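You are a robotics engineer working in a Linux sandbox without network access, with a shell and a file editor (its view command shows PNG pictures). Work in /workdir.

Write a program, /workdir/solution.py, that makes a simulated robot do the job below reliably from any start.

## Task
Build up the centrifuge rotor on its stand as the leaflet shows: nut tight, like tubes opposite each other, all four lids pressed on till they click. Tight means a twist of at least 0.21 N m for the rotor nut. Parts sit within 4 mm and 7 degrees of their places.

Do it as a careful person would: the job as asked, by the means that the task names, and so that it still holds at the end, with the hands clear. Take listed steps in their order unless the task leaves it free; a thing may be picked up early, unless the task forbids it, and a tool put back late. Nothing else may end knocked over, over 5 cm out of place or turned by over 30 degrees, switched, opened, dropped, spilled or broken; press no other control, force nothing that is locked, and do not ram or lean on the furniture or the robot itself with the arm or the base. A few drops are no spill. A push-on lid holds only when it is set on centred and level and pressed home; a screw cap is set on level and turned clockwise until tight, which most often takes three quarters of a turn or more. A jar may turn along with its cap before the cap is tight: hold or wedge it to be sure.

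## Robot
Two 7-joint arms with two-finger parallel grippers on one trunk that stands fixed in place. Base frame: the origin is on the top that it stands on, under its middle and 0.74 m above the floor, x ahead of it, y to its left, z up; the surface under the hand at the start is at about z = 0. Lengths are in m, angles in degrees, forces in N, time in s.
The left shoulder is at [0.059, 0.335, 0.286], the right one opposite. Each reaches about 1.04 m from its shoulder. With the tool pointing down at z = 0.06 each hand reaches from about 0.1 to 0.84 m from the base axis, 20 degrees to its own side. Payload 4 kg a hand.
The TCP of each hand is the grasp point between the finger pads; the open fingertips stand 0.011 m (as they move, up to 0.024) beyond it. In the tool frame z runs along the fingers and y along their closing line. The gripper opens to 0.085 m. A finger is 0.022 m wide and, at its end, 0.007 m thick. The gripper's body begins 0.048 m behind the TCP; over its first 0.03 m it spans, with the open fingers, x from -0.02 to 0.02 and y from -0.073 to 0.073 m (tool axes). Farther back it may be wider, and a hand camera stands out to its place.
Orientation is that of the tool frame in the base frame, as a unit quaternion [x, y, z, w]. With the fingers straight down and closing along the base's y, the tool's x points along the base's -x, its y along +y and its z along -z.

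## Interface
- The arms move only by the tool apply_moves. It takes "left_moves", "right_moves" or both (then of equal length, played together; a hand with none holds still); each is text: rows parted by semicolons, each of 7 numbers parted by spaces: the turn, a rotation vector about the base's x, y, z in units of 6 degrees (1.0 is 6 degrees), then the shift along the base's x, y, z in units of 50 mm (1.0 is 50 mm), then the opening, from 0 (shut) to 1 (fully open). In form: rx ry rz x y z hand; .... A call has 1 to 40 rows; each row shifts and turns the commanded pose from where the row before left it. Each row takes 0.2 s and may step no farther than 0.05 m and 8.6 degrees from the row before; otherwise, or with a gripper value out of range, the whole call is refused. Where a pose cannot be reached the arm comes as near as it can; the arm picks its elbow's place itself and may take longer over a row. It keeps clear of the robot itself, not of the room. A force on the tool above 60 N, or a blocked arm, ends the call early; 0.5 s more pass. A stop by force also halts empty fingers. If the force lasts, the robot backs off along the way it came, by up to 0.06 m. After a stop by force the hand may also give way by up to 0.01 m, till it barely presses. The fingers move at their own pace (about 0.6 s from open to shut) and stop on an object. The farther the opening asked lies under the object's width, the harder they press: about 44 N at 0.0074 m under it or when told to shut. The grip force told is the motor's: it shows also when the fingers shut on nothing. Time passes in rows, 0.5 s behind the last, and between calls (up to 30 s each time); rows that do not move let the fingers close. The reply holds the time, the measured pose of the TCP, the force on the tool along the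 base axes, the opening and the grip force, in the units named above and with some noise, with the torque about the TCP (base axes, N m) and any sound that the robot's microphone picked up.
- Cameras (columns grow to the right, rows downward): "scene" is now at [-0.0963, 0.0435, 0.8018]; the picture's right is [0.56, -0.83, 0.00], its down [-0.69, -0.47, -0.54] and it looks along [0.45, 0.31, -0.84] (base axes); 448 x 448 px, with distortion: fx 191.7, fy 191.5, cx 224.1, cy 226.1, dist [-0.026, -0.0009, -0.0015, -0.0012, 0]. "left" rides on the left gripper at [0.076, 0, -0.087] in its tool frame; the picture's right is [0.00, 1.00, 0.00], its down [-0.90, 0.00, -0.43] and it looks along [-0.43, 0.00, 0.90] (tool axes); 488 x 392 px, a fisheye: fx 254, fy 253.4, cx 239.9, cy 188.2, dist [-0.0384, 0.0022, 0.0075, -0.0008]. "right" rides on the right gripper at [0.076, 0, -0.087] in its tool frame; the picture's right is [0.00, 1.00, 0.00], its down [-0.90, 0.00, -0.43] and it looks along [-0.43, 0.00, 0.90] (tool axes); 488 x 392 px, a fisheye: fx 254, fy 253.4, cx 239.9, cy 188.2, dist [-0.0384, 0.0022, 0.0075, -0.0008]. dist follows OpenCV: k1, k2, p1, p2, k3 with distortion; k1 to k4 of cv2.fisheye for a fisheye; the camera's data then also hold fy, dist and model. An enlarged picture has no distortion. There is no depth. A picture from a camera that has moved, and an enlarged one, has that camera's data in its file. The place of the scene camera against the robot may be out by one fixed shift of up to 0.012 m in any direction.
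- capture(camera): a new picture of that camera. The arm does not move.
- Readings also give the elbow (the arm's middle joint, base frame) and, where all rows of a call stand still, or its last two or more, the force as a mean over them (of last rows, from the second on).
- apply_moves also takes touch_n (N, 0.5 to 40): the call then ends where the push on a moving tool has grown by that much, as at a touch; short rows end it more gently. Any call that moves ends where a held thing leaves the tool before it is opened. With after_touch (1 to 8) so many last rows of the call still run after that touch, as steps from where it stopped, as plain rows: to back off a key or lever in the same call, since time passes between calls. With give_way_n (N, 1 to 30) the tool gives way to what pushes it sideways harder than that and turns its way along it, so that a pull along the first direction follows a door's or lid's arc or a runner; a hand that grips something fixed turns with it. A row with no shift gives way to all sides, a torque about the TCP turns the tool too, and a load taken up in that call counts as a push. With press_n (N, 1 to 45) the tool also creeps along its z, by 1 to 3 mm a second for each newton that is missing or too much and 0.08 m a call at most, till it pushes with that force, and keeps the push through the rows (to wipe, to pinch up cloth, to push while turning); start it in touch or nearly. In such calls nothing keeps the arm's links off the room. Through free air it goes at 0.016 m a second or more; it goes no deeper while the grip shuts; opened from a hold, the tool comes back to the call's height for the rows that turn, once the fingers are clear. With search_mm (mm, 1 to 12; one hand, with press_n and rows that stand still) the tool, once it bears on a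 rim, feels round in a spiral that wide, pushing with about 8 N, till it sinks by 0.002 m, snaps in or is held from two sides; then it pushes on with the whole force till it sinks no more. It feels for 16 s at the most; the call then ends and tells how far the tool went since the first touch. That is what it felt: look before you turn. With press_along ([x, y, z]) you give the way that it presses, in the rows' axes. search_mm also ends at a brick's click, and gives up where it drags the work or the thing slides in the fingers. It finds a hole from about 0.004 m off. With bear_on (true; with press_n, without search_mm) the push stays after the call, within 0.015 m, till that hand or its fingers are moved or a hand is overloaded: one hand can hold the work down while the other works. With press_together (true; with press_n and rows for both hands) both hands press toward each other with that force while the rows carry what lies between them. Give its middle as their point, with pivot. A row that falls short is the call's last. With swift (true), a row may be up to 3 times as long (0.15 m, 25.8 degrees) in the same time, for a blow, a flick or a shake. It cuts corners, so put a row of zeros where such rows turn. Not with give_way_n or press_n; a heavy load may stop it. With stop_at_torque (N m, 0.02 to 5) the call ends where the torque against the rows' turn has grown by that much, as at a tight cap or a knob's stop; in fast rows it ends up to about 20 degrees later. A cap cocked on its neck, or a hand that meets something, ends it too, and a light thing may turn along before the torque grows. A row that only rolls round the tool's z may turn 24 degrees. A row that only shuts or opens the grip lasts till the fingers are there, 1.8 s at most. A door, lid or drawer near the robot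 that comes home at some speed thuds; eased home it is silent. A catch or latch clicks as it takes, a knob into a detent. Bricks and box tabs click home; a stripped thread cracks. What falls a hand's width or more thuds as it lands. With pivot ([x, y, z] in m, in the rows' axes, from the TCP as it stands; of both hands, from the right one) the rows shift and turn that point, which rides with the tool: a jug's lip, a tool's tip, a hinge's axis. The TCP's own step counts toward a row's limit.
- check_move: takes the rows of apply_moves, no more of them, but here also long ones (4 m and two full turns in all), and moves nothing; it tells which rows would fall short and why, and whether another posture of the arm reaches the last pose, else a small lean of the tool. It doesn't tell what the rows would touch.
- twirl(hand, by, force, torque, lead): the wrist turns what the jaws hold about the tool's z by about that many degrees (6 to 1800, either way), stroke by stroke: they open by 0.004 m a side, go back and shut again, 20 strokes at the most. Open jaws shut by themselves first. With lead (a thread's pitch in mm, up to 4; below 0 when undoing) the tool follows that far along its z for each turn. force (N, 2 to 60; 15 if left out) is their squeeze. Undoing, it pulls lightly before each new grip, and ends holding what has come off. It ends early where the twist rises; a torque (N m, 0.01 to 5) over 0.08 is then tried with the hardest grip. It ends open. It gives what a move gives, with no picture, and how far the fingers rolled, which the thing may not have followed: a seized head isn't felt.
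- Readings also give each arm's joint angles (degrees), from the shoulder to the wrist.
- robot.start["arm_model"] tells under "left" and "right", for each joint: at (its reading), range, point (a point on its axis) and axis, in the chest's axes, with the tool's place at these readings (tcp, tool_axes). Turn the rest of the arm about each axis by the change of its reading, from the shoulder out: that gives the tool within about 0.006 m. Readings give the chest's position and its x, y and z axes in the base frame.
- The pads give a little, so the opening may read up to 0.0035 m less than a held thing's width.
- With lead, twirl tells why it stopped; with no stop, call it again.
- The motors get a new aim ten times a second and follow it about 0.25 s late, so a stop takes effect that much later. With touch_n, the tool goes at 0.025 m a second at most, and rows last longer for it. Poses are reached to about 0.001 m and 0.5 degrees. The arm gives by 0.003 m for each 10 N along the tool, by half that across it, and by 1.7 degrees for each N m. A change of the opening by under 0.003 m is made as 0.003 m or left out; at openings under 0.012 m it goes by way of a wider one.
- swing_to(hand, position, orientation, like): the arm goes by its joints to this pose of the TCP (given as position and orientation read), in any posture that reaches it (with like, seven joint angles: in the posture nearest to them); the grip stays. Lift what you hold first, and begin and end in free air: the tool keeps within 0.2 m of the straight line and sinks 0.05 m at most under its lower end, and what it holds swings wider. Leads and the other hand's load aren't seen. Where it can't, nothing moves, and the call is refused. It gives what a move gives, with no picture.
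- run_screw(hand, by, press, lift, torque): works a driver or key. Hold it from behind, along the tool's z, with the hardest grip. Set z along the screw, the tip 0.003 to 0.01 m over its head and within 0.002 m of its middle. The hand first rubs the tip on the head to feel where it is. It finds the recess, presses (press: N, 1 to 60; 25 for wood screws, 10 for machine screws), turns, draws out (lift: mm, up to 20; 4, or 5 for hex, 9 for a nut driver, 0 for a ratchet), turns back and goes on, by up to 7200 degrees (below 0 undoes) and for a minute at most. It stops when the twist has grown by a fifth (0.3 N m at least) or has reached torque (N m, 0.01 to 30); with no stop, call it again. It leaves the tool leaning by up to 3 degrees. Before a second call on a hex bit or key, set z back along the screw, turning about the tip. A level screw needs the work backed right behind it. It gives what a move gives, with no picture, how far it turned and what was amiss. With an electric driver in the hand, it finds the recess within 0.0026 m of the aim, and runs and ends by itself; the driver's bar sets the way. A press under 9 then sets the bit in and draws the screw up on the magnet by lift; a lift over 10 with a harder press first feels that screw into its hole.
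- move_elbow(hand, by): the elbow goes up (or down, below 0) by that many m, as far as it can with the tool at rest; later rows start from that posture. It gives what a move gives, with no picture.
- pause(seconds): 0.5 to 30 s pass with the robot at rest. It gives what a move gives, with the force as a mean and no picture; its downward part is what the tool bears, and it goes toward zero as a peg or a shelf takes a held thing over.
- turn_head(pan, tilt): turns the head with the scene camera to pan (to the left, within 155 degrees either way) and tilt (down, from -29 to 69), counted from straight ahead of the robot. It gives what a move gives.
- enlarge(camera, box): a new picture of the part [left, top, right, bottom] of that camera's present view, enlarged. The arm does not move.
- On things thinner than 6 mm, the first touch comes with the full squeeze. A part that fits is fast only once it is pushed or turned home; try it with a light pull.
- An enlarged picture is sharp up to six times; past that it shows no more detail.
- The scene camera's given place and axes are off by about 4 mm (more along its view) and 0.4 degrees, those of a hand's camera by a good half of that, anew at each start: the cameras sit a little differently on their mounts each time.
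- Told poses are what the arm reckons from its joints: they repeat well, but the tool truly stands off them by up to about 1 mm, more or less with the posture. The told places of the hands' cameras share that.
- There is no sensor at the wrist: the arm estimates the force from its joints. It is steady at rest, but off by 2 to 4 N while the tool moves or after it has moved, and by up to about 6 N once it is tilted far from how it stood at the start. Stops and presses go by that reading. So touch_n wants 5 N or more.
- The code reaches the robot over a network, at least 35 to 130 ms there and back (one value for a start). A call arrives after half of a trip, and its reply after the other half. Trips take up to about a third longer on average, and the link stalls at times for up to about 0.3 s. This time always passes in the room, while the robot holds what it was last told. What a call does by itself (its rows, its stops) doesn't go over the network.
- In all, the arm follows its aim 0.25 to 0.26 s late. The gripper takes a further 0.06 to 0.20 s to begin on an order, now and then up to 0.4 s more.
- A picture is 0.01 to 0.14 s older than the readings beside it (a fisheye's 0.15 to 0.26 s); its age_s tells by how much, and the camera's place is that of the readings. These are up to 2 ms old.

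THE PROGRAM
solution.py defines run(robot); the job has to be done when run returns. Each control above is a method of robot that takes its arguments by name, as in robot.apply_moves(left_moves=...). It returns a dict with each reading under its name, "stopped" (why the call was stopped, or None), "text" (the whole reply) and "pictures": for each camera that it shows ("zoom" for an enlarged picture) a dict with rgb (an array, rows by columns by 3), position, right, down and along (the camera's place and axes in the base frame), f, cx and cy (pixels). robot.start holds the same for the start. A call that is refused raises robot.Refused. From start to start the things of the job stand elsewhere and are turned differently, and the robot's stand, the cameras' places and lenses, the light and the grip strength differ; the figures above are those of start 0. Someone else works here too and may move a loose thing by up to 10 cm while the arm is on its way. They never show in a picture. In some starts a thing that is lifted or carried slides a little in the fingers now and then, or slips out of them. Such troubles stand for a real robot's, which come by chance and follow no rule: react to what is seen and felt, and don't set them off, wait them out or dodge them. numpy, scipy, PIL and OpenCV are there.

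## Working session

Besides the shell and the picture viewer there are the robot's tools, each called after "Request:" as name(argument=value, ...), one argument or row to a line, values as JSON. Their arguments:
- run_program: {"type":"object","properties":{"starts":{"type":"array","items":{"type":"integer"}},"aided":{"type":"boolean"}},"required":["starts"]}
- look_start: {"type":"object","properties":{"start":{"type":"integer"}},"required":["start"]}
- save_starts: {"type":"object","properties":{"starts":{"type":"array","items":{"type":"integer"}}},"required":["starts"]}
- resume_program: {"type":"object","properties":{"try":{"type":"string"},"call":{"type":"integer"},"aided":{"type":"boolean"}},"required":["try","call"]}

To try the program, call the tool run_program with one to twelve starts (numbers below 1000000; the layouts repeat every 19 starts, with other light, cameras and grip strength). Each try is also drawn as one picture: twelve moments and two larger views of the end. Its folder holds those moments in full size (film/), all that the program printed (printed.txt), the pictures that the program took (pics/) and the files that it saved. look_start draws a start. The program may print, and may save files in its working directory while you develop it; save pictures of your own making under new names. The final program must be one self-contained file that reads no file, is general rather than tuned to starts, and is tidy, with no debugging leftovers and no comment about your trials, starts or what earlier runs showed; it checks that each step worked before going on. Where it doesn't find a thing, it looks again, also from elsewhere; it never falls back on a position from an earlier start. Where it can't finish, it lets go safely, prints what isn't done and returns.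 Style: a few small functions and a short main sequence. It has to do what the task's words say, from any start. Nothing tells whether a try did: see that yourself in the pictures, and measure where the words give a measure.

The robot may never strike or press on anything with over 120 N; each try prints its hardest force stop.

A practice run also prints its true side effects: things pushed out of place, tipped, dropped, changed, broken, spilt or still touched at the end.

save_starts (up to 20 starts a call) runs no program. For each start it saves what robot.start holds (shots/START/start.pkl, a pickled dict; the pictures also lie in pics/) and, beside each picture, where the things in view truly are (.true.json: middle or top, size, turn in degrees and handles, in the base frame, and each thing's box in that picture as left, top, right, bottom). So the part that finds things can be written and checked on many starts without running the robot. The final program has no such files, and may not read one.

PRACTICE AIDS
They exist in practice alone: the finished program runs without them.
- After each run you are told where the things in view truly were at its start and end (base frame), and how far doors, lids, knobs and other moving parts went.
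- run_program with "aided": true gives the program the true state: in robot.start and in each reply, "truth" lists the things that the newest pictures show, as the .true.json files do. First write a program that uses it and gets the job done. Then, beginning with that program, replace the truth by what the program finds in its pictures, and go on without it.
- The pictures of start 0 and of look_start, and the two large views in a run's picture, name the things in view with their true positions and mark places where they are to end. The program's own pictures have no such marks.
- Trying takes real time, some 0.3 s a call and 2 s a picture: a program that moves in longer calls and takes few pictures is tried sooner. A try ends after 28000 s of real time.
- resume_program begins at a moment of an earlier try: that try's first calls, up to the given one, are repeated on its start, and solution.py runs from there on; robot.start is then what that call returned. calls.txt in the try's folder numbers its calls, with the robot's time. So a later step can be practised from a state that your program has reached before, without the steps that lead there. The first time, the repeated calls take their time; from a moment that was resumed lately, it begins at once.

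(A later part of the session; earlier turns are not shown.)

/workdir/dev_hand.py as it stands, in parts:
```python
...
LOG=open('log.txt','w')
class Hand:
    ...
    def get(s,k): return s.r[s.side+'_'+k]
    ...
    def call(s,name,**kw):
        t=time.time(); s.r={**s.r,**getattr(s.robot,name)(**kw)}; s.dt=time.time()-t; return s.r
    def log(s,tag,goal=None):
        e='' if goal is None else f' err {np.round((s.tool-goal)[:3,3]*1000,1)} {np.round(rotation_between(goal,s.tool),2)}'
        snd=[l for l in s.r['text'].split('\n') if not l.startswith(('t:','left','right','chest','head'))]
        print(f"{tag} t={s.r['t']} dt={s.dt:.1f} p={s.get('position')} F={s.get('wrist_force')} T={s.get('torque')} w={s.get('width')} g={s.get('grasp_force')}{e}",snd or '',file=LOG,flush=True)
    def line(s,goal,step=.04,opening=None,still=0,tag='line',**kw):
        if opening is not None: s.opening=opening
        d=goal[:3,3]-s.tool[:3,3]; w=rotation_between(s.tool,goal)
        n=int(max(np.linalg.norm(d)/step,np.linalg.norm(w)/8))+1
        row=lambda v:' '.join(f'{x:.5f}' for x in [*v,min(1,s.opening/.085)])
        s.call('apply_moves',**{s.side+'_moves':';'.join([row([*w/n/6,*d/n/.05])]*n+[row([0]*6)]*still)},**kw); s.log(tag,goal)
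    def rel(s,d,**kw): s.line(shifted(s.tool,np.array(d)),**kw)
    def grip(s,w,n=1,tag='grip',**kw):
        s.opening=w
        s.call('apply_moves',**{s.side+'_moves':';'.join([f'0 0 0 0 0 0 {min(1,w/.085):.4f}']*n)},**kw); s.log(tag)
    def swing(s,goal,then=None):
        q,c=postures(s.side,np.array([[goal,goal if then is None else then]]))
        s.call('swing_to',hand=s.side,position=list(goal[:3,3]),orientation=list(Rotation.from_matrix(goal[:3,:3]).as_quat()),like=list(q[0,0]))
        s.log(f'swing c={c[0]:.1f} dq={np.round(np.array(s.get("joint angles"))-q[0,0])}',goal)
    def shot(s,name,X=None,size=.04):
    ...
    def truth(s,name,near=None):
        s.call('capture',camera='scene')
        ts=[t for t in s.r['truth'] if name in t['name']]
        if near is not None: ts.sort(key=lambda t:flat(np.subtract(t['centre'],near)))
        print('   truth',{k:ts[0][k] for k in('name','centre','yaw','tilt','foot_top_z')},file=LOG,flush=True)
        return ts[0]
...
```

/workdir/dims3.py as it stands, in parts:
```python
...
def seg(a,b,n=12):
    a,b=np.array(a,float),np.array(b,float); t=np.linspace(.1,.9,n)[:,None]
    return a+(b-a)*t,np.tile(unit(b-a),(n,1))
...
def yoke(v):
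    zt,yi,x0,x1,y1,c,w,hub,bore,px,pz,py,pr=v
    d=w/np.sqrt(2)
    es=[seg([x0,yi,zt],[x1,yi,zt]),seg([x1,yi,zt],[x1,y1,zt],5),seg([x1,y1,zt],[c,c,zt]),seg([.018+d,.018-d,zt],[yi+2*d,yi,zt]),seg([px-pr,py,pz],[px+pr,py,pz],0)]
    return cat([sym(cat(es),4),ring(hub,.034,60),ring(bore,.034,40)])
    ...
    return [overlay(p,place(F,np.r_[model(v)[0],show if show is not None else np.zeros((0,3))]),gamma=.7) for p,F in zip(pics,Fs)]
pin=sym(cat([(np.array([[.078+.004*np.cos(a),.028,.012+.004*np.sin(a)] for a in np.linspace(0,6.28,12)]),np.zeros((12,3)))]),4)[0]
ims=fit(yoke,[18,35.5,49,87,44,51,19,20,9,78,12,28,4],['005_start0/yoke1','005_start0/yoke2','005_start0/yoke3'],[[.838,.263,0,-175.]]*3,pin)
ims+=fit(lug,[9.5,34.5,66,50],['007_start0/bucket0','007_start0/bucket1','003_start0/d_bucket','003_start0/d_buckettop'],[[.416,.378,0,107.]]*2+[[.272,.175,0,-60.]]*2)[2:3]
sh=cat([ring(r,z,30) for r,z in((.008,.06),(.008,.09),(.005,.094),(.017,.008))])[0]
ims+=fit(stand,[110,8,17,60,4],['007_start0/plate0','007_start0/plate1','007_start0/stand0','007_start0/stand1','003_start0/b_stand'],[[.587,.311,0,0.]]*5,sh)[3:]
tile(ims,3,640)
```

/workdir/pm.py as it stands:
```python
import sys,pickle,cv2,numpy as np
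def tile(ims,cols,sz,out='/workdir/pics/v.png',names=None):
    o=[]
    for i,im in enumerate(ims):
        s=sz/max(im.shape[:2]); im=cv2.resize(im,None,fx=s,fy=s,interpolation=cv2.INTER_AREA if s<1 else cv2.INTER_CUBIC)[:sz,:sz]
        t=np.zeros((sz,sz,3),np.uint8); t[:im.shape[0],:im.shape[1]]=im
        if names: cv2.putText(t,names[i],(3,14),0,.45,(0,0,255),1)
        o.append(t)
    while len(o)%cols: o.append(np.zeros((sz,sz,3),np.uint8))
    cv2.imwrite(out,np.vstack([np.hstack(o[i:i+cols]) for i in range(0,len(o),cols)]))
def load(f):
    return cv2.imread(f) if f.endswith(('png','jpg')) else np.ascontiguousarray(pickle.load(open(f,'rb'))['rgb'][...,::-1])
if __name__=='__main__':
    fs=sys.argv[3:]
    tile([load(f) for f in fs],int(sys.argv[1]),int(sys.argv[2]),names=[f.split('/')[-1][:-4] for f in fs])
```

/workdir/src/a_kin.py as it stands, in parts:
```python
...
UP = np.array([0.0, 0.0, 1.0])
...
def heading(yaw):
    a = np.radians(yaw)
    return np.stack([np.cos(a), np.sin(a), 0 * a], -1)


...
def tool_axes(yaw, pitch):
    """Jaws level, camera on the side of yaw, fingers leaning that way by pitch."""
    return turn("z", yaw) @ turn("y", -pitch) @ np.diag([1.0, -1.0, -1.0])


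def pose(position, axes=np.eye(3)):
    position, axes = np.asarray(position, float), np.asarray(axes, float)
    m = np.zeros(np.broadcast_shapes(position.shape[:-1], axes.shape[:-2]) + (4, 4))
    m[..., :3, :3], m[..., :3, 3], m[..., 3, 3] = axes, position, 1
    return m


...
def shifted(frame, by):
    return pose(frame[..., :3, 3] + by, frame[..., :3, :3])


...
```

View /workdir/pics/v.png

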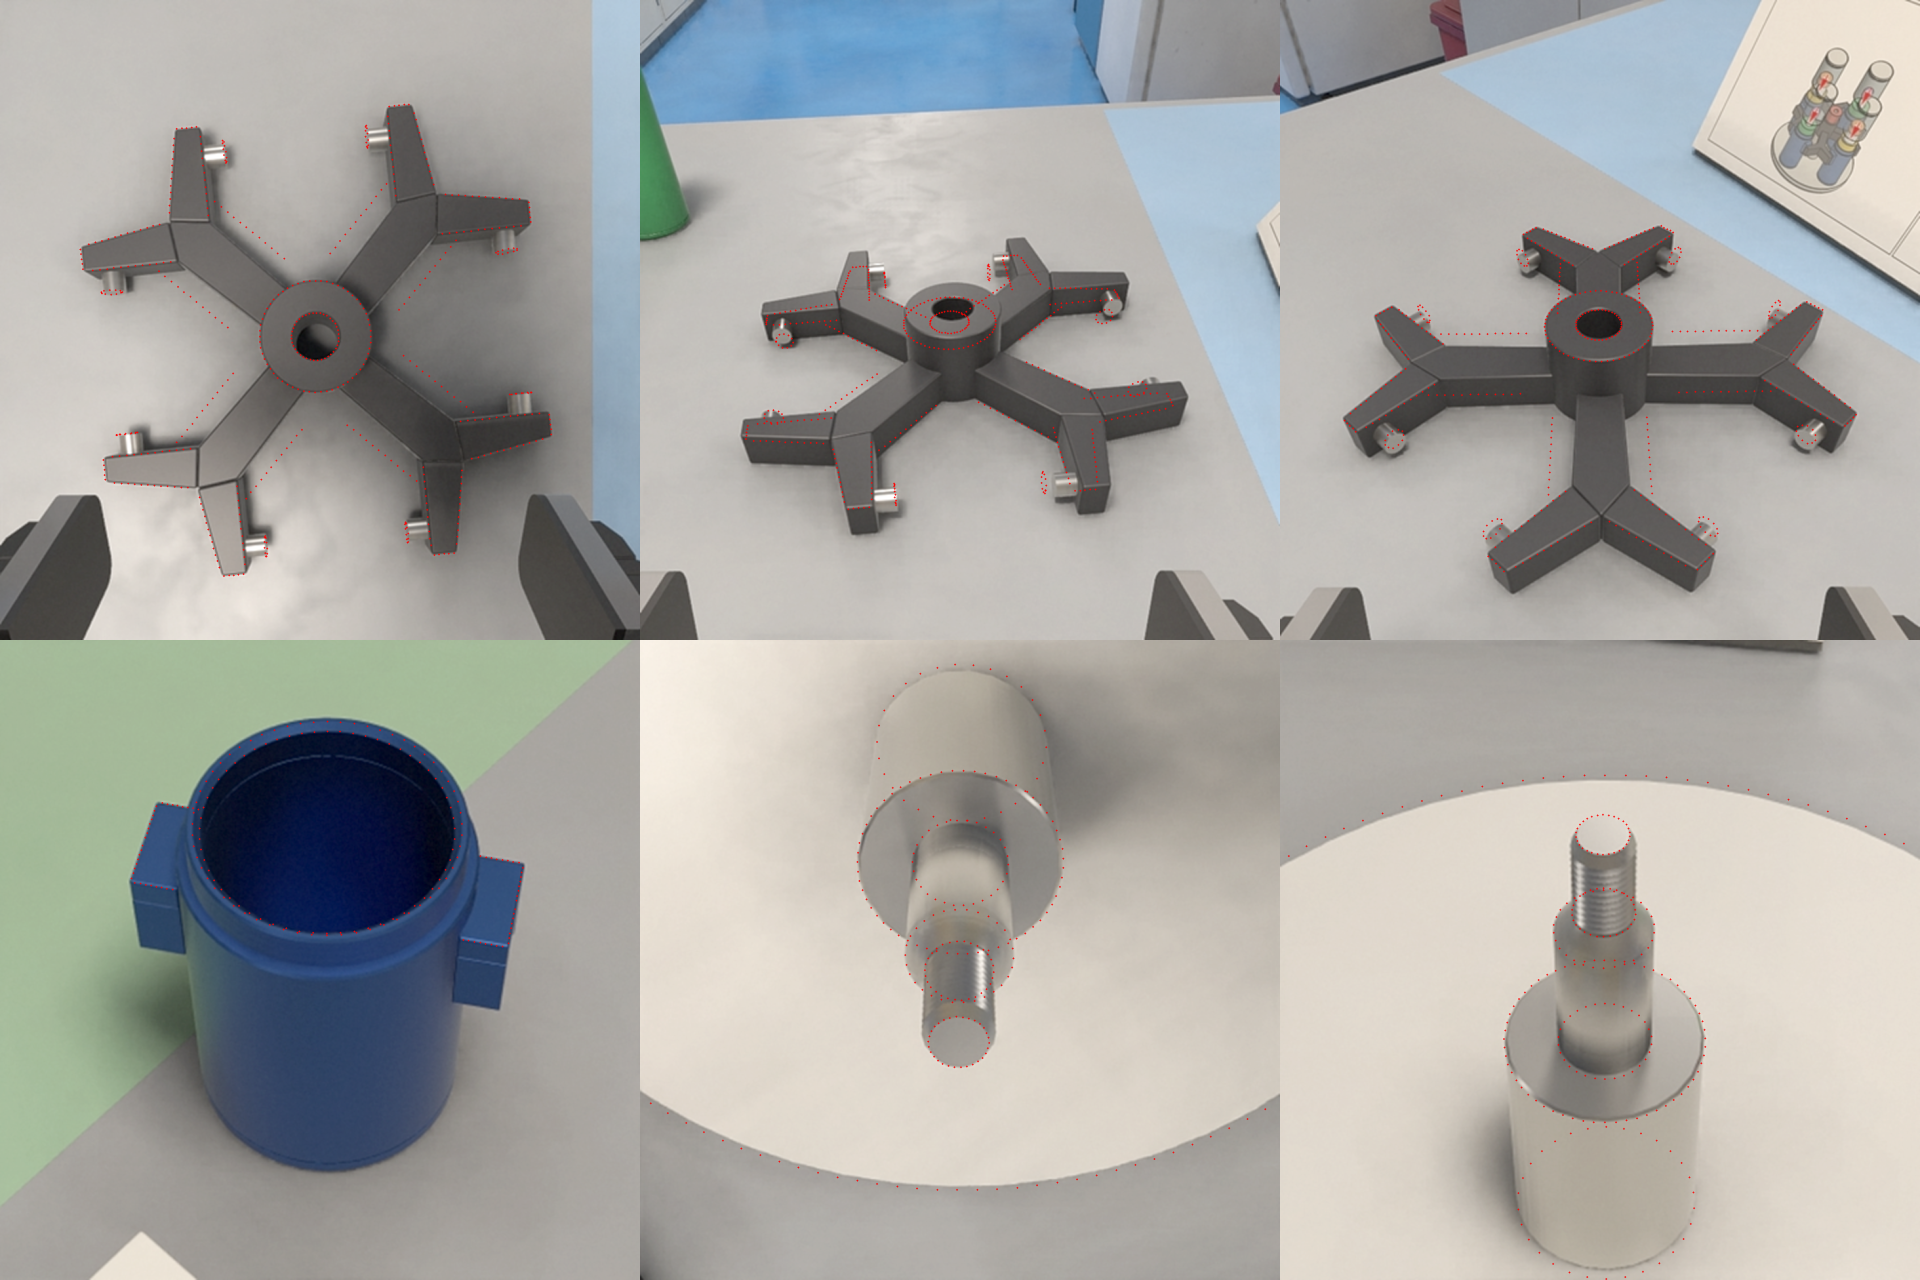

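```bash
cd /workdir; python3 - <<'E'
s=open('dims3.py').read()
s=s.replace("seg([.018+d,.018-d,zt],[yi+2*d,yi,zt])","seg([.018+d,.018-d,zt],[.04+d,.04-d,zt])").replace("[18,35.5,49,87,44,51,19,20,9,78,12,28,4],['005_start0/yoke1','005_start0/yoke2','005_start0/yoke3'],[[.838,.263,0,-175.]]*3","[16,36,49,87,45,51.5,9,20,8.5,78,12,28,4],['005_start0/yoke1','005_start0/yoke3'],[[.838,.264,0,-175.]]*2").replace(".012+.004*np.sin",".008+.004*np.sin").replace("[110,8,17,60,4]","[109.5,12,17,60,4]").replace("(.017,.008)","(.017,.012)")
s=s.replace("tile(ims,3,640)","tile(ims[:2]+ims[-1:],3,660)")
open('dims3.py','w').write(s)
E
python3 dims3.py
cat src/a_kin.py dev_hand.py > solution.py; cat >> solution.py <<'E'
def side(o,name,X,half=40):
    o.shot(name,np.array(X),.07)
def run(robot):
    o=Hand(robot,'right'); o.swing(pose([.42,.0,.38],tool_axes(50.,35.)))
    a=Hand(robot,'left')
    Y=np.array([.838,.2635,0]); S=np.array([.587,.311,0])
    ax=tool_axes(5.,25.)
    tip=np.array([0,0,.021])
    g=pose(Y+[0,0,.034+.004]-.006*heading(5.),ax)
    a.swing(shifted(g,[0,0,.12])); a.shot('y_hover',Y,.11)
    a.line(g,opening=.06); a.shot('y_pre',Y+UP*.03,.05)
    a.grip(.03); a.truth('yoke'); a.shot('y_grip',Y+UP*.03,.05)
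    a.rel([0,0,.15],still=2); a.truth('yoke'); a.shot('y_lift',Y+UP*.18,.05)
    g2=pose(S+[0,0,.06+.038]-.006*heading(-40.),tool_axes(-40.,25.))
    a.swing(shifted(g2,[0,0,.08])); a.truth('yoke'); a.shot('y_over',S+UP*.1,.08); a.shot('y_over'); side(o,'y_side',S+UP*.1)
    a.line(shifted(g2,[0,0,.055])); a.line(shifted(g2,[0,0,-.004]),touch_n=12); a.truth('yoke'); a.truth('stand')
    a.grip(.06); a.rel([0,0,.1]); a.truth('yoke'); a.shot('y_done',S+UP*.07,.11)
    N=np.array([.337,.562,0])
    g=pose(N+[0,0,.003+.022],tool_axes(60.,0.))
    a.swing(shifted(g,[0,0,.15])); a.shot('n_hover',N,.03); a.line(g,opening=.05); a.grip(.02); a.truth('nut'); a.shot('n_grip',N+UP*.018,.03)
    a.rel([0,0,.16]); a.truth('nut')
    g2=pose(S+[0,0,.112+.025],tool_axes(60.,0.))
    a.swing(shifted(g2,[0,0,.04])); a.shot('n_over',S+UP*.13,.05)
    a.line(shifted(g2,[0,0,.005]));a.line(shifted(g2,[0,0,-.02]),touch_n=8); a.truth('nut'); side(o,'n_side',S+UP*.1); a.shot('n_on',S+UP*.12,.04)
    for k in range(4):
        a.call('twirl',hand='left',by=360,force=20,torque=.35,lead=1.5); a.log('twirl'); a.truth('nut'); a.truth('yoke'); a.truth('stand')
    a.grip(.06); a.rel([0,0,.1]); a.shot('n_done',S+UP*.07,.11)
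E
```

```text
[15.9, 36.36, 48.87, 86.94, 45.86, 51.89, 9.22, 19.84, 8.46, 78.0, 12.0, 28.0, 4.0] [[837.6, 264.4, 0.0, -174.6], [838.1, 264.4, -1.5, -174.9]]
[9.35, 34.22, 65.74, 50.0] [[416.2, 378.2, -0.1, 107.2], [415.9, 378.5, -0.3, 106.8], [272.4, 176.1, 0.1, -59.9], [271.6, 175.3, -0.4, -60.3]]
[111.62, 10.36, 17.18, 60.63, 4.04] [[587.4, 311.3, 0.0, -26.0], [586.7, 310.4, 0.0, -45.7], [587.3, 310.7, 0.0, 16.5], [586.9, 310.1, 0.0, 36.2], [587.4, 311.1, -0.1, -10.0]]
```

Request:
run_program(
  starts=[0],
  aided=true,
)

```text
start 0: the program ran to its end; ended at 172 s after 60 calls; force stops 0; side effects: none; picture: runs/008_start0/film.png
truly, at the start (base frame, m): rotor stand middle [0.587, 0.311, 0.056], turned -178.0 degrees; rotor yoke middle [0.838, 0.263, 0.017], turned -175.0 degrees; rotor bucket middle [0.416, 0.378, 0.04], turned 17.0 degrees; wide tube adapter middle [0.562, 0.469, 0.044], turned -102.0 degrees; wide harvest tube middle [0.429, 0.217, 0.063], turned 180.0 degrees; rotor bucket middle [0.476, 0.496, 0.04], turned 157.0 degrees; narrow tube adapter middle [0.99, 0.448, 0.044], turned 66.0 degrees; narrow harvest tube middle [0.429, 0.273, 0.063], turned 180.0 degrees; rotor bucket middle [0.226, 0.517, 0.04], turned 97.0 degrees; wide tube adapter middle [0.748, 0.439, 0.044], turned -115.0 degrees; wide harvest tube middle [0.266, 0.324, 0.058], turned -169.0 degrees; rotor bucket middle [0.272, 0.175, 0.04], turned -150.0 degrees; narrow tube adapter middle [0.713, 0.568, 0.044], turned -13.0 degrees; narrow harvest tube middle [0.365, 0.273, 0.063], turned 180.0 degrees; rotor nut middle [0.337, 0.562, 0.009], turned -123.0 degrees; bucket lid middle [0.581, 0.548, 0.03], turned 4.0 degrees
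truly, at the end (base frame, m): rotor stand middle [0.587, 0.311, 0.056], turned -178.0 degrees; rotor yoke middle [0.587, 0.311, 0.078], turned 140.0 degrees; rotor bucket middle [0.416, 0.378, 0.04], turned 17.0 degrees; wide tube adapter middle [0.562, 0.469, 0.044], turned -102.0 degrees; wide harvest tube middle [0.429, 0.217, 0.063], turned 180.0 degrees; rotor bucket middle [0.476, 0.496, 0.04], turned 157.0 degrees; narrow tube adapter middle [0.99, 0.448, 0.044], turned 66.0 degrees; narrow harvest tube middle [0.429, 0.273, 0.063], turned 180.0 degrees; rotor bucket middle [0.226, 0.517, 0.04], turned 97.0 degrees; wide tube adapter middle [0.748, 0.439, 0.044], turned -115.0 degrees; wide harvest tube middle [0.266, 0.324, 0.058], turned -169.0 degrees; rotor bucket middle [0.272, 0.175, 0.04], turned -150.0 degrees; narrow tube adapter middle [0.713, 0.568, 0.044], turned -13.0 degrees; narrow harvest tube middle [0.365, 0.273, 0.063], turned 180.0 degrees; rotor nut middle [0.587, 0.311, 0.107], turned -126.0 degrees; bucket lid middle [0.581, 0.548, 0.03], turned 4.0 degrees
```

```bash
cd /workdir; cut -c1-460 runs/008_start0/log.txt; cp pics/v.png pics/v2.png; cd runs/008_start0; python3 ../../pm.py 5 380 {y_hover,y_pre,y_grip,y_lift,y_over,y_over_w,y_side,y_done,n_hover,n_grip,n_over,n_side,n_on,n_done}.pkl
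```

```text
swing c=0.0 dq=[ 3. -0.  3.  0. -0.  0.  1.] t=6.6 dt=3.6 p=[0.4196, -0.0001, 0.3799] F=[0.6, 1.6, 0.5] T=[-0.2, 0.16, -0.45] w=0.0851 g=0.1 err [-0.4 -0.1 -0.1] [-0.13 -0.17  0.21] 
swing c=0.0 dq=[-0.  0. -0. -0.  0.  0. -0.] t=13.4 dt=3.8 p=[0.8325, 0.2632, 0.1578] F=[0.1, 0.7, -0.4] T=[-0.26, 0.18, 0.05] w=0.0851 g=0.2 err [ 0.5  0.2 -0.2] [0.   0.02 0.29] 
line t=15.4 dt=1.0 p=[0.8315, 0.2629, 0.0393] F=[0.2, -0.2, -1.4] T=[-0.06, 0.02, 0.03] w=0.0605 g=0.2 err [-0.5 -0.1  1.3] [-0.12  0.01 -0.21] 
grip t=17.4 dt=2.1 p=[0.8316, 0.2628, 0.0393] F=[-0.5, 0.0, 0.0] T=[-0.33, 0.02, -0.1] w=0.04 g=40.2 
   truth {'name': 'rotor yoke', 'centre': [0.838, 0.263, 0.017], 'yaw': -174.0, 'tilt': 0, 'foot_top_z': [0.0, 0.034]}
line t=20.1 dt=2.7 p=[0.8312, 0.2628, 0.1888] F=[0.1, 0.1, -4.8] T=[-0.17, 0.06, 0.08] w=0.04 g=40.7 err [-0.4  0.  -0.5] [-0.01  0.14 -0.  ] 
   truth {'name': 'rotor yoke', 'centre': [0.837, 0.263, 0.167], 'yaw': -174.0, 'tilt': 0, 'foot_top_z': [0.149, 0.184]}
swing c=0.1 dq=[-2.  0. -2. -0.  1. -0. -1.] t=25.4 dt=5.7 p=[0.5829, 0.3154, 0.1782] F=[0.3, -0.2, -4.6] T=[-0.06, 0.11, 0.0] w=0.04 g=39.9 err [0.5 0.5 0.2] [-0.02  0.07  0.22] 
   truth {'name': 'rotor yoke', 'centre': [0.587, 0.311, 0.156], 'yaw': 141.0, 'tilt': 0, 'foot_top_z': [0.138, 0.173]}
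line t=26.6 dt=0.8 p=[0.5823, 0.3143, 0.1536] F=[-0.7, 0.3, -4.9] T=[-0.06, 0.02, 0.14] w=0.04 g=40.4 err [-0.1 -0.6  0.6] [-0.1   0.1   0.09] 
line t=29.9 dt=3.5 p=[0.5825, 0.3146, 0.1006] F=[-0.2, 1.0, -2.9] T=[-0.19, 0.06, 0.02] w=0.04 g=40.2 err [ 0.1 -0.3  6.6] [-0.17 -0.05 -0.42] ["stopped in row 2 (left hand): the force on the tool changed by as much as was asked; the commanded pose now lies on the row's line, as far along as the tool got"]
   truth {'name': 'rotor yoke', 'centre': [0.587, 0.311, 0.078], 'yaw': 140.0, 'tilt': 0, 'foot_top_z': [0.061, 0.096]}
   truth {'name': 'rotor stand', 'centre': [0.587, 0.311, 0.056], 'yaw': -178.0, 'tilt': 0, 'foot_top_z': [0.0, 0.112]}
grip t=31.8 dt=1.2 p=[0.5826, 0.315, 0.0995] F=[0.5, 1.1, -0.6] T=[-0.23, 0.11, -0.01] w=0.0605 g=0.0 
line t=33.1 dt=0.7 p=[0.5818, 0.3152, 0.2001] F=[1.2, 0.1, -0.9] T=[-0.07, 0.12, 0.06] w=0.0605 g=0.0 err [-0.8  0.2  0.6] [ 0.48 -0.06 -0.02] 
   truth {'name': 'rotor yoke', 'centre': [0.587, 0.311, 0.078], 'yaw': 140.0, 'tilt': 0, 'foot_top_z': [0.061, 0.095]}
swing c=0.0 dq=[ 2. -0.  3.  0. -1. -0.  1.] t=38.6 dt=3.0 p=[0.337, 0.5616, 0.1751] F=[-0.1, -0.6, 1.4] T=[0.18, 0.05, 0.21] w=0.0605 g=0.1 err [ 0.  -0.4  0.1] [ 0.2   0.11 -0.1 ] 
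line t=40.2 dt=0.9 p=[0.3368, 0.5627, 0.0247] F=[0.7, -0.8, 0.5] T=[0.02, 0.18, 0.18] w=0.0504 g=0.1 err [-0.2  0.7 -0.3] [-0.18 -0.37 -0.16] 
grip t=41.4 dt=1.0 p=[0.3368, 0.5627, 0.0248] F=[0.6, -0.7, 0.7] T=[0.02, 0.17, 0.18] w=0.032 g=44.1 
   truth {'name': 'rotor nut', 'centre': [0.337, 0.563, 0.009], 'yaw': -123.0, 'tilt': 0, 'foot_top_z': [0.0, 0.018]}
line t=43.2 dt=1.8 p=[0.3364, 0.5625, 0.1855] F=[0.5, -1.1, -0.2] T=[0.2, 0.17, 0.07] w=0.032 g=43.8 err [-0.4 -0.2  0.7] [0. 0. 0.] 
   truth {'name': 'rotor nut', 'centre': [0.336, 0.562, 0.17], 'yaw': -123.0, 'tilt': 0, 'foot_top_z': [0.161, 0.179]}
swing c=0.0 dq=[ 0. -0.  1.  0. -1. -0.  1.] t=46.2 dt=3.0 p=[0.5867, 0.3106, 0.1768] F=[0.6, 0.3, -0.4] T=[-0.01, 0.15, 0.17] w=0.032 g=43.9 err [-0.3 -0.4 -0.2] [-0.1  -0.06  0.  ] 
line t=47.1 dt=0.9 p=[0.5871, 0.312, 0.1424] F=[-0.6, -1.3, 0.1] T=[0.25, 0.09, 0.12] w=0.032 g=43.8 err [0.1 1.  0.4] [-0.1  -0.06  0.  ] 
line t=48.6 dt=1.9 p=[0.587, 0.3106, 0.1292] F=[-1.5, -0.4, 0.9] T=[0.05, -0.14, 0.17] w=0.032 g=43.7 err [ 0.  -0.4 12.2] [-0.1  -0.06  0.  ] ["stopped in row 1 (left hand): the force on the tool changed by as much as was asked; the commanded pose now lies on the row's line, as far along as the tool got"]
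   truth {'name': 'rotor nut', 'centre': [0.587, 0.311, 0.113], 'yaw': -123.0, 'tilt': 0, 'foot_top_z': [0.104, 0.122]}
twirl t=71.5 dt=22.8 p=[0.587, 0.3105, 0.1281] F=[0.5, -0.1, -1.0] T=[0.02, 0.09, 0.19] w=0.0475 g=0.0 ['fingers rolled: 360.0', 'strokes: 3']
   truth {'name': 'rotor nut', 'centre': [0.587, 0.311, 0.112], 'yaw': -124.0, 'tilt': 0, 'foot_top_z': [0.103, 0.121]}
   truth {'name': 'rotor yoke', 'centre': [0.587, 0.311, 0.078], 'yaw': 140.0, 'tilt': 0, 'foot_top_z': [0.061, 0.095]}
   truth {'name': 'rotor stand', 'centre': [0.587, 0.311, 0.056], 'yaw': -178.0, 'tilt': 0, 'foot_top_z': [0.0, 0.112]}
twirl t=103.7 dt=30.2 p=[0.5869, 0.3106, 0.1272] F=[0.9, 0.2, 0.1] T=[-0.08, 0.14, 0.2] w=0.0475 g=0.1 ['fingers rolled: 360.0', 'strokes: 3']
   truth {'name': 'rotor nut', 'centre': [0.587, 0.311, 0.11], 'yaw': -124.0, 'tilt': 0, 'foot_top_z': [0.101, 0.119]}
   truth {'name': 'rotor yoke', 'centre': [0.587, 0.311, 0.078], 'yaw': 140.0, 'tilt': 0, 'foot_top_z': [0.061, 0.095]}
   truth {'name': 'rotor stand', 'centre': [0.587, 0.311, 0.056], 'yaw': -178.0, 'tilt': 0, 'foot_top_z': [0.0, 0.112]}
twirl t=136.5 dt=30.8 p=[0.5866, 0.3106, 0.1253] F=[0.0, -0.5, -0.3] T=[0.0, 0.04, 0.09] w=0.0475 g=0.1 ['fingers rolled: 360.0', 'strokes: 3']
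   truth {'name': 'rotor nut', 'centre': [0.587, 0.311, 0.109], 'yaw': -125.0, 'tilt': 0, 'foot_top_z': [0.1, 0.118]}
   truth {'name': 'rotor yoke', 'centre': [0.587, 0.311, 0.078], 'yaw': 140.0, 'tilt': 0, 'foot_top_z': [0.061, 0.095]}
   truth {'name': 'rotor stand', 'centre': [0.587, 0.311, 0.056], 'yaw': -178.0, 'tilt': 0, 'foot_top_z': [0.0, 0.112]}
twirl t=169.0 dt=29.2 p=[0.5869, 0.311, 0.1239] F=[-0.5, -0.4, 1.0] T=[0.01, -0.05, 0.13] w=0.0475 g=0.2 ['fingers rolled: 360.0', 'strokes: 3']
   truth {'name': 'rotor nut', 'centre': [0.587, 0.311, 0.107], 'yaw': -126.0, 'tilt': 0, 'foot_top_z': [0.098, 0.116]}
   truth {'name': 'rotor yoke', 'centre': [0.587, 0.311, 0.078], 'yaw': 140.0, 'tilt': 0, 'foot_top_z': [0.061, 0.095]}
   truth {'name': 'rotor stand', 'centre': [0.587, 0.311, 0.056], 'yaw': -178.0, 'tilt': 0, 'foot_top_z': [0.0, 0.112]}
grip t=170.2 dt=0.5 p=[0.5869, 0.311, 0.1238] F=[-0.5, -0.3, 1.0] T=[0.0, -0.03, 0.13] w=0.0605 g=0.1 
line t=171.4 dt=0.7 p=[0.5867, 0.3116, 0.2243] F=[0.2, -1.0, -1.1] T=[0.08, 0.11, 0.13] w=0.0605 g=0.0 err [-0.2  0.6  0.5] [-0.   -0.    0.06] 
```

View /workdir/pics/v.png

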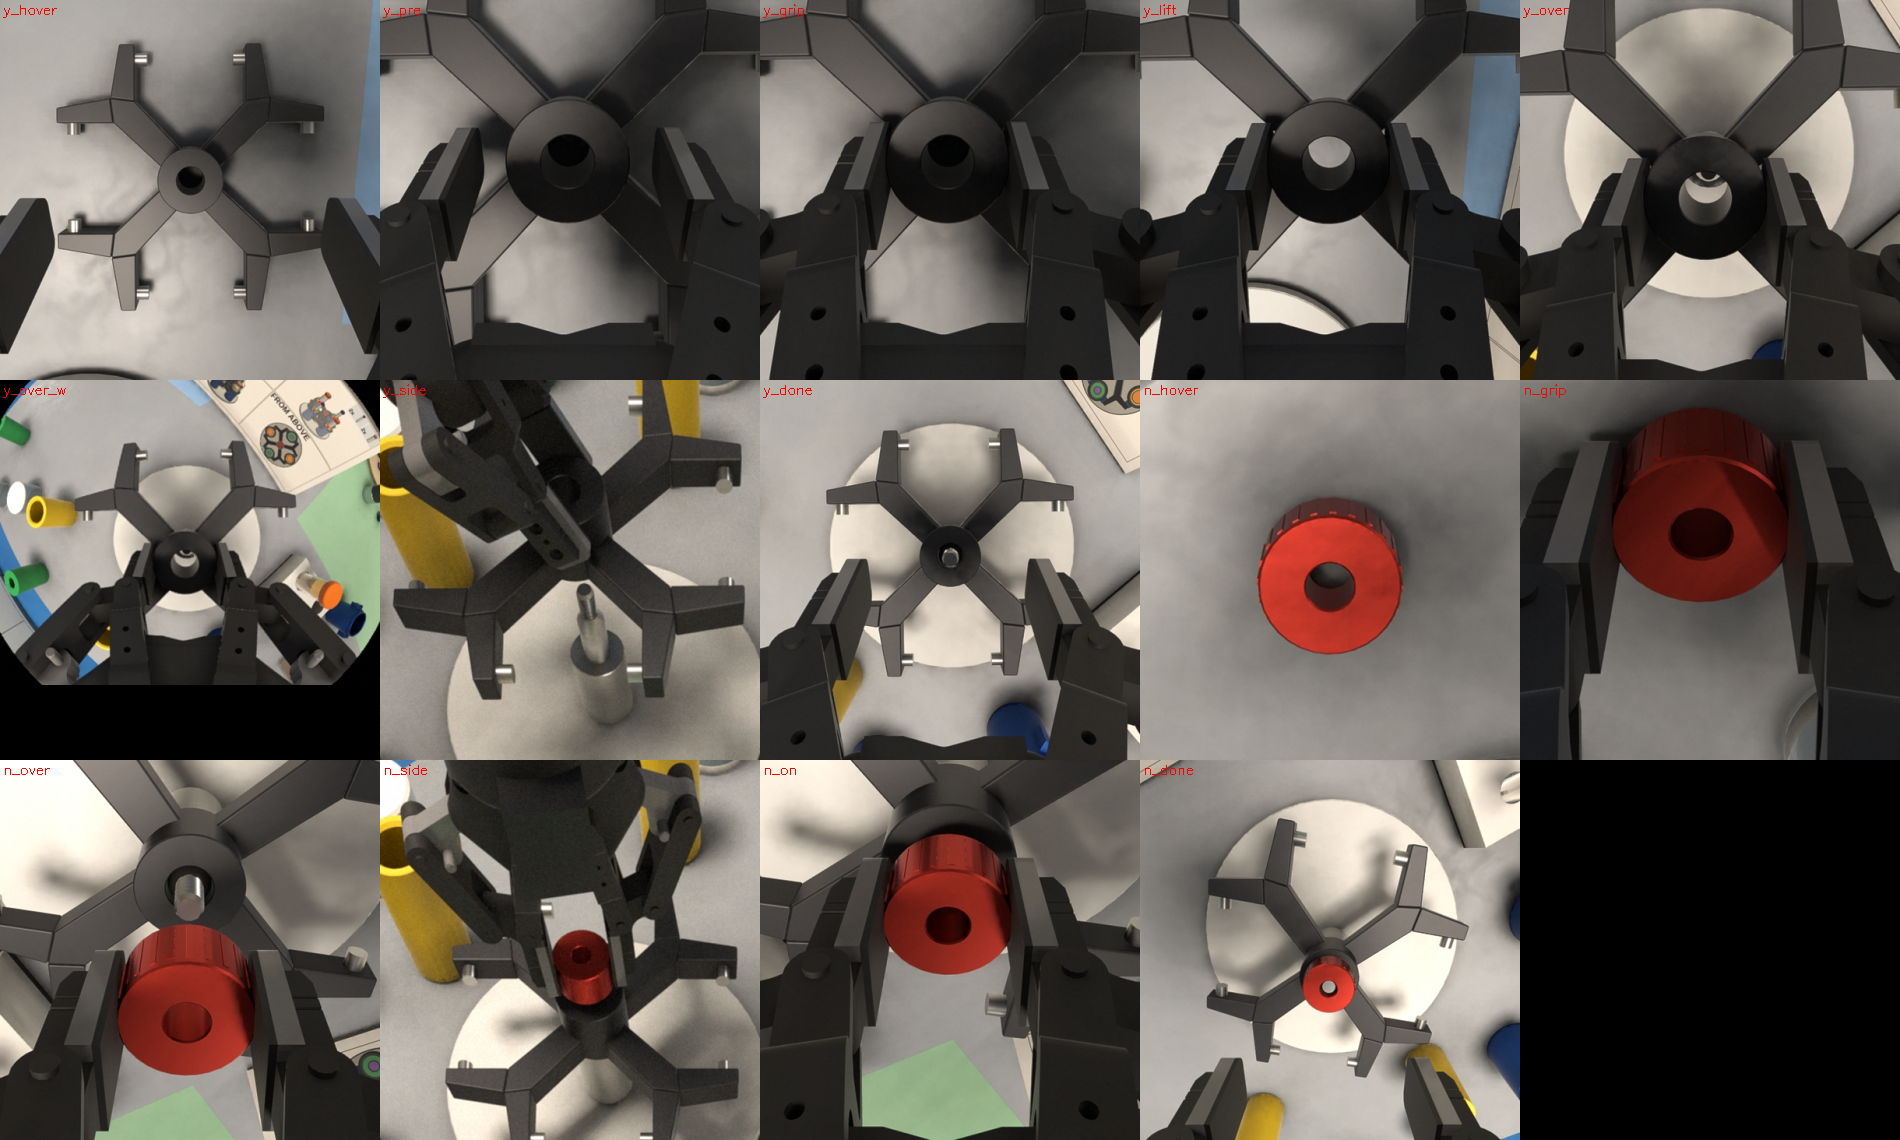

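```bash
cd /workdir; tail -5 runs/008_start0/calls.txt
cat src/a_kin.py dev_hand.py > solution.py; cat >> solution.py <<'E'
def run(robot):
    o=Hand(robot,'right'); a=Hand(robot,'left'); S=np.array([.587,.311,0])
    a.line(pose(S+[0,0,.123],tool_axes(60.,0.)),opening=.047)
    a.call('twirl',hand='left',by=1080,force=20,torque=.35,lead=1.5); a.log('twirl'); a.truth('nut'); a.truth('yoke'); a.truth('stand'); print(a.get('joint angles'),file=LOG)
    a.grip(.02)
    t=a.tool
    a.call('apply_moves',left_moves=';'.join(['0 0 0 0 0 0 .235']*3)); a.log('still')
    a.call('apply_moves',left_moves=';'.join(['0 0 -.2 0 0 0 .235']*20),stop_at_torque=.3); a.log('torque',t); a.truth('nut'); a.truth('yoke'); a.truth('stand')
    a.call('pause',seconds=.5); a.log('pause',t)
    a.grip(.06); a.rel([0,0,.1]); a.shot('n_done',S+UP*.07,.11)
    B=np.array([.476,.496,0]); yaw=157.-90
    g=pose(B+[0,0,.076],tool_axes(yaw,0.))
    a.swing(shifted(g,[0,0,.14])); a.line(g,opening=.072); a.grip(.04); a.truth('bucket',B); a.shot('b_grip',B+UP*.06,.05)
    a.rel([0,0,.15],still=2)
    C=S+.078*heading(140.)
    g2=pose(C+[0,0,.076+.009],tool_axes(50.,0.))
    a.swing(shifted(g2,[0,0,.1])); a.shot('b_over',C+UP*.1,.08)
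    a.line(shifted(g2,[0,0,.075]));a.line(shifted(g2,[0,0,-.01]),touch_n=10); a.truth('bucket',C); o.shot('b_side',C+UP*.07,.07)
    a.grip(.07); a.truth('bucket',C); a.rel([0,0,.1]); a.truth('bucket',C); a.shot('b_done',C+UP*.08,.05)
    A=np.array([.562,.469,0])
    g=pose(A+[0,0,.088],tool_axes(50.,0.))
    a.swing(shifted(g,[0,0,.14])); a.line(g,opening=.06); a.grip(.03); a.shot('a_grip',A+UP*.07,.05)
    a.rel([0,0,.15],still=2)
    g2=pose(C+[0,0,.088+.013],tool_axes(50.,0.))
    a.swing(shifted(g2,[0,0,.11])); a.shot('a_over',C+UP*.1,.08)
    a.line(shifted(g2,[0,0,.085]));a.line(shifted(g2,[0,0,.011]),touch_n=10); a.truth('adapter',C); o.shot('a_side',C+UP*.07,.07)
    a.grip(.06); a.truth('adapter',C);a.truth('bucket',C); a.rel([0,0,.1]); a.shot('a_done',C+UP*.09,.05)
    T=np.array([.429,.217,0])
    g=pose(T+[0,0,.12],tool_axes(90.,0.))
    a.swing(shifted(g,[0,0,.14])); a.line(g,opening=.05); a.grip(.02); a.shot('t_grip',T+UP*.1,.05)
    a.rel([0,0,.15],still=2)
    g2=pose(C+[0,0,.115+.016],tool_axes(50.,0.))
    a.swing(shifted(g2,[0,0,.12])); a.shot('t_over',C+UP*.14,.08); a.shot('t_over')
    a.line(shifted(g2,[0,0,.095]));a.line(shifted(g2,[0,0,-.005]),touch_n=10); a.truth('harvest',C); o.shot('t_side',C+UP*.07,.07)
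    a.grip(.05); a.truth('harvest',C);a.truth('bucket',C); a.rel([0,0,.1]); a.shot('t_done',C+UP*.1,.05)
    D=np.array([.5815,.548,0])
    g=pose(D+[0,0,.052],tool_axes(80.,0.))
    a.swing(shifted(g,[0,0,.15])); a.line(g,opening=.072); a.grip(.045); a.shot('l_grip',D+UP*.04,.05)
    a.rel([0,0,.16],still=2)
    g2=pose(C+[0,0,.052+.009+.072],tool_axes(50.,0.))
    a.swing(shifted(g2,[0,0,.075])); a.shot('l_over',C+UP*.14,.08); a.shot('l_over')
    a.line(shifted(g2,[0,0,.055]));a.line(shifted(g2,[0,0,-.01]),touch_n=6); a.truth('lid',C); o.shot('l_side',C+UP*.09,.07)
    for k in range(7):
        a.rel([0,0,-.002],still=2); a.truth('lid',C)
    a.truth('bucket',C); a.truth('stand')
    a.grip(.072); a.truth('lid',C);a.truth('bucket',C); a.rel([0,0,.1]); a.shot('l_done',C+UP*.1,.05); o.shot('l_side2',C+UP*.09,.07)
E
```

```text
56 169.2 s capture
57 169.3 s capture
58 170.2 s apply_moves
59 171.4 s apply_moves
60 171.5 s enlarge
```

Request:
resume_program(
  try="008_start0",
  call=59,
  aided=true,
)

```text
start 0: the program ran to its end; ended at 323 s after 101 calls; force stops 0; side effects: none; picture: runs/009_start0/film.png
truly, at the start (base frame, m): rotor stand middle [0.587, 0.311, 0.056], turned -178.0 degrees; rotor yoke middle [0.838, 0.263, 0.017], turned -175.0 degrees; rotor bucket middle [0.416, 0.378, 0.04], turned 17.0 degrees; wide tube adapter middle [0.562, 0.469, 0.044], turned -102.0 degrees; wide harvest tube middle [0.429, 0.217, 0.063], turned 180.0 degrees; rotor bucket middle [0.476, 0.496, 0.04], turned 157.0 degrees; narrow tube adapter middle [0.99, 0.448, 0.044], turned 66.0 degrees; narrow harvest tube middle [0.429, 0.273, 0.063], turned 180.0 degrees; rotor bucket middle [0.226, 0.517, 0.04], turned 97.0 degrees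; wide tube adapter middle [0.748, 0.439, 0.044], turned -115.0 degrees; wide harvest tube middle [0.266, 0.324, 0.058], turned -169.0 degrees; rotor bucket middle [0.272, 0.175, 0.04], turned -150.0 degrees; narrow tube adapter middle [0.713, 0.568, 0.044], turned -13.0 degrees; narrow harvest tube middle [0.365, 0.273, 0.063], turned 180.0 degrees; rotor nut middle [0.337, 0.562, 0.009], turned -123.0 degrees; bucket lid middle [0.581, 0.548, 0.03], turned 4.0 degrees
truly, at the end (base frame, m): rotor stand middle [0.587, 0.311, 0.056], turned -178.0 degrees; rotor yoke middle [0.587, 0.311, 0.078], turned 140.0 degrees; rotor bucket middle [0.416, 0.378, 0.04], turned 17.0 degrees; wide tube adapter middle [0.526, 0.36, 0.061], turned -103.0 degrees; wide harvest tube middle [0.526, 0.36, 0.079], turned 140.0 degrees; rotor bucket middle [0.527, 0.361, 0.053], turned 141.0 degrees; narrow tube adapter middle [0.99, 0.448, 0.044], turned 66.0 degrees; narrow harvest tube middle [0.429, 0.273, 0.063], turned 180.0 degrees; rotor bucket middle [0.226, 0.517, 0.04], turned 97.0 degrees; wide tube adapter middle [0.748, 0.439, 0.044], turned -115.0 degrees; wide harvest tube middle [0.266, 0.324, 0.058], turned -169.0 degrees; rotor bucket middle [0.272, 0.175, 0.04], turned -150.0 degrees; narrow tube adapter middle [0.713, 0.568, 0.044], turned -13.0 degrees; narrow harvest tube middle [0.365, 0.273, 0.063], turned 180.0 degrees; rotor nut middle [0.587, 0.311, 0.104], turned -129.0 degrees; bucket lid middle [0.527, 0.361, 0.116], turned -26.0 degrees
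```

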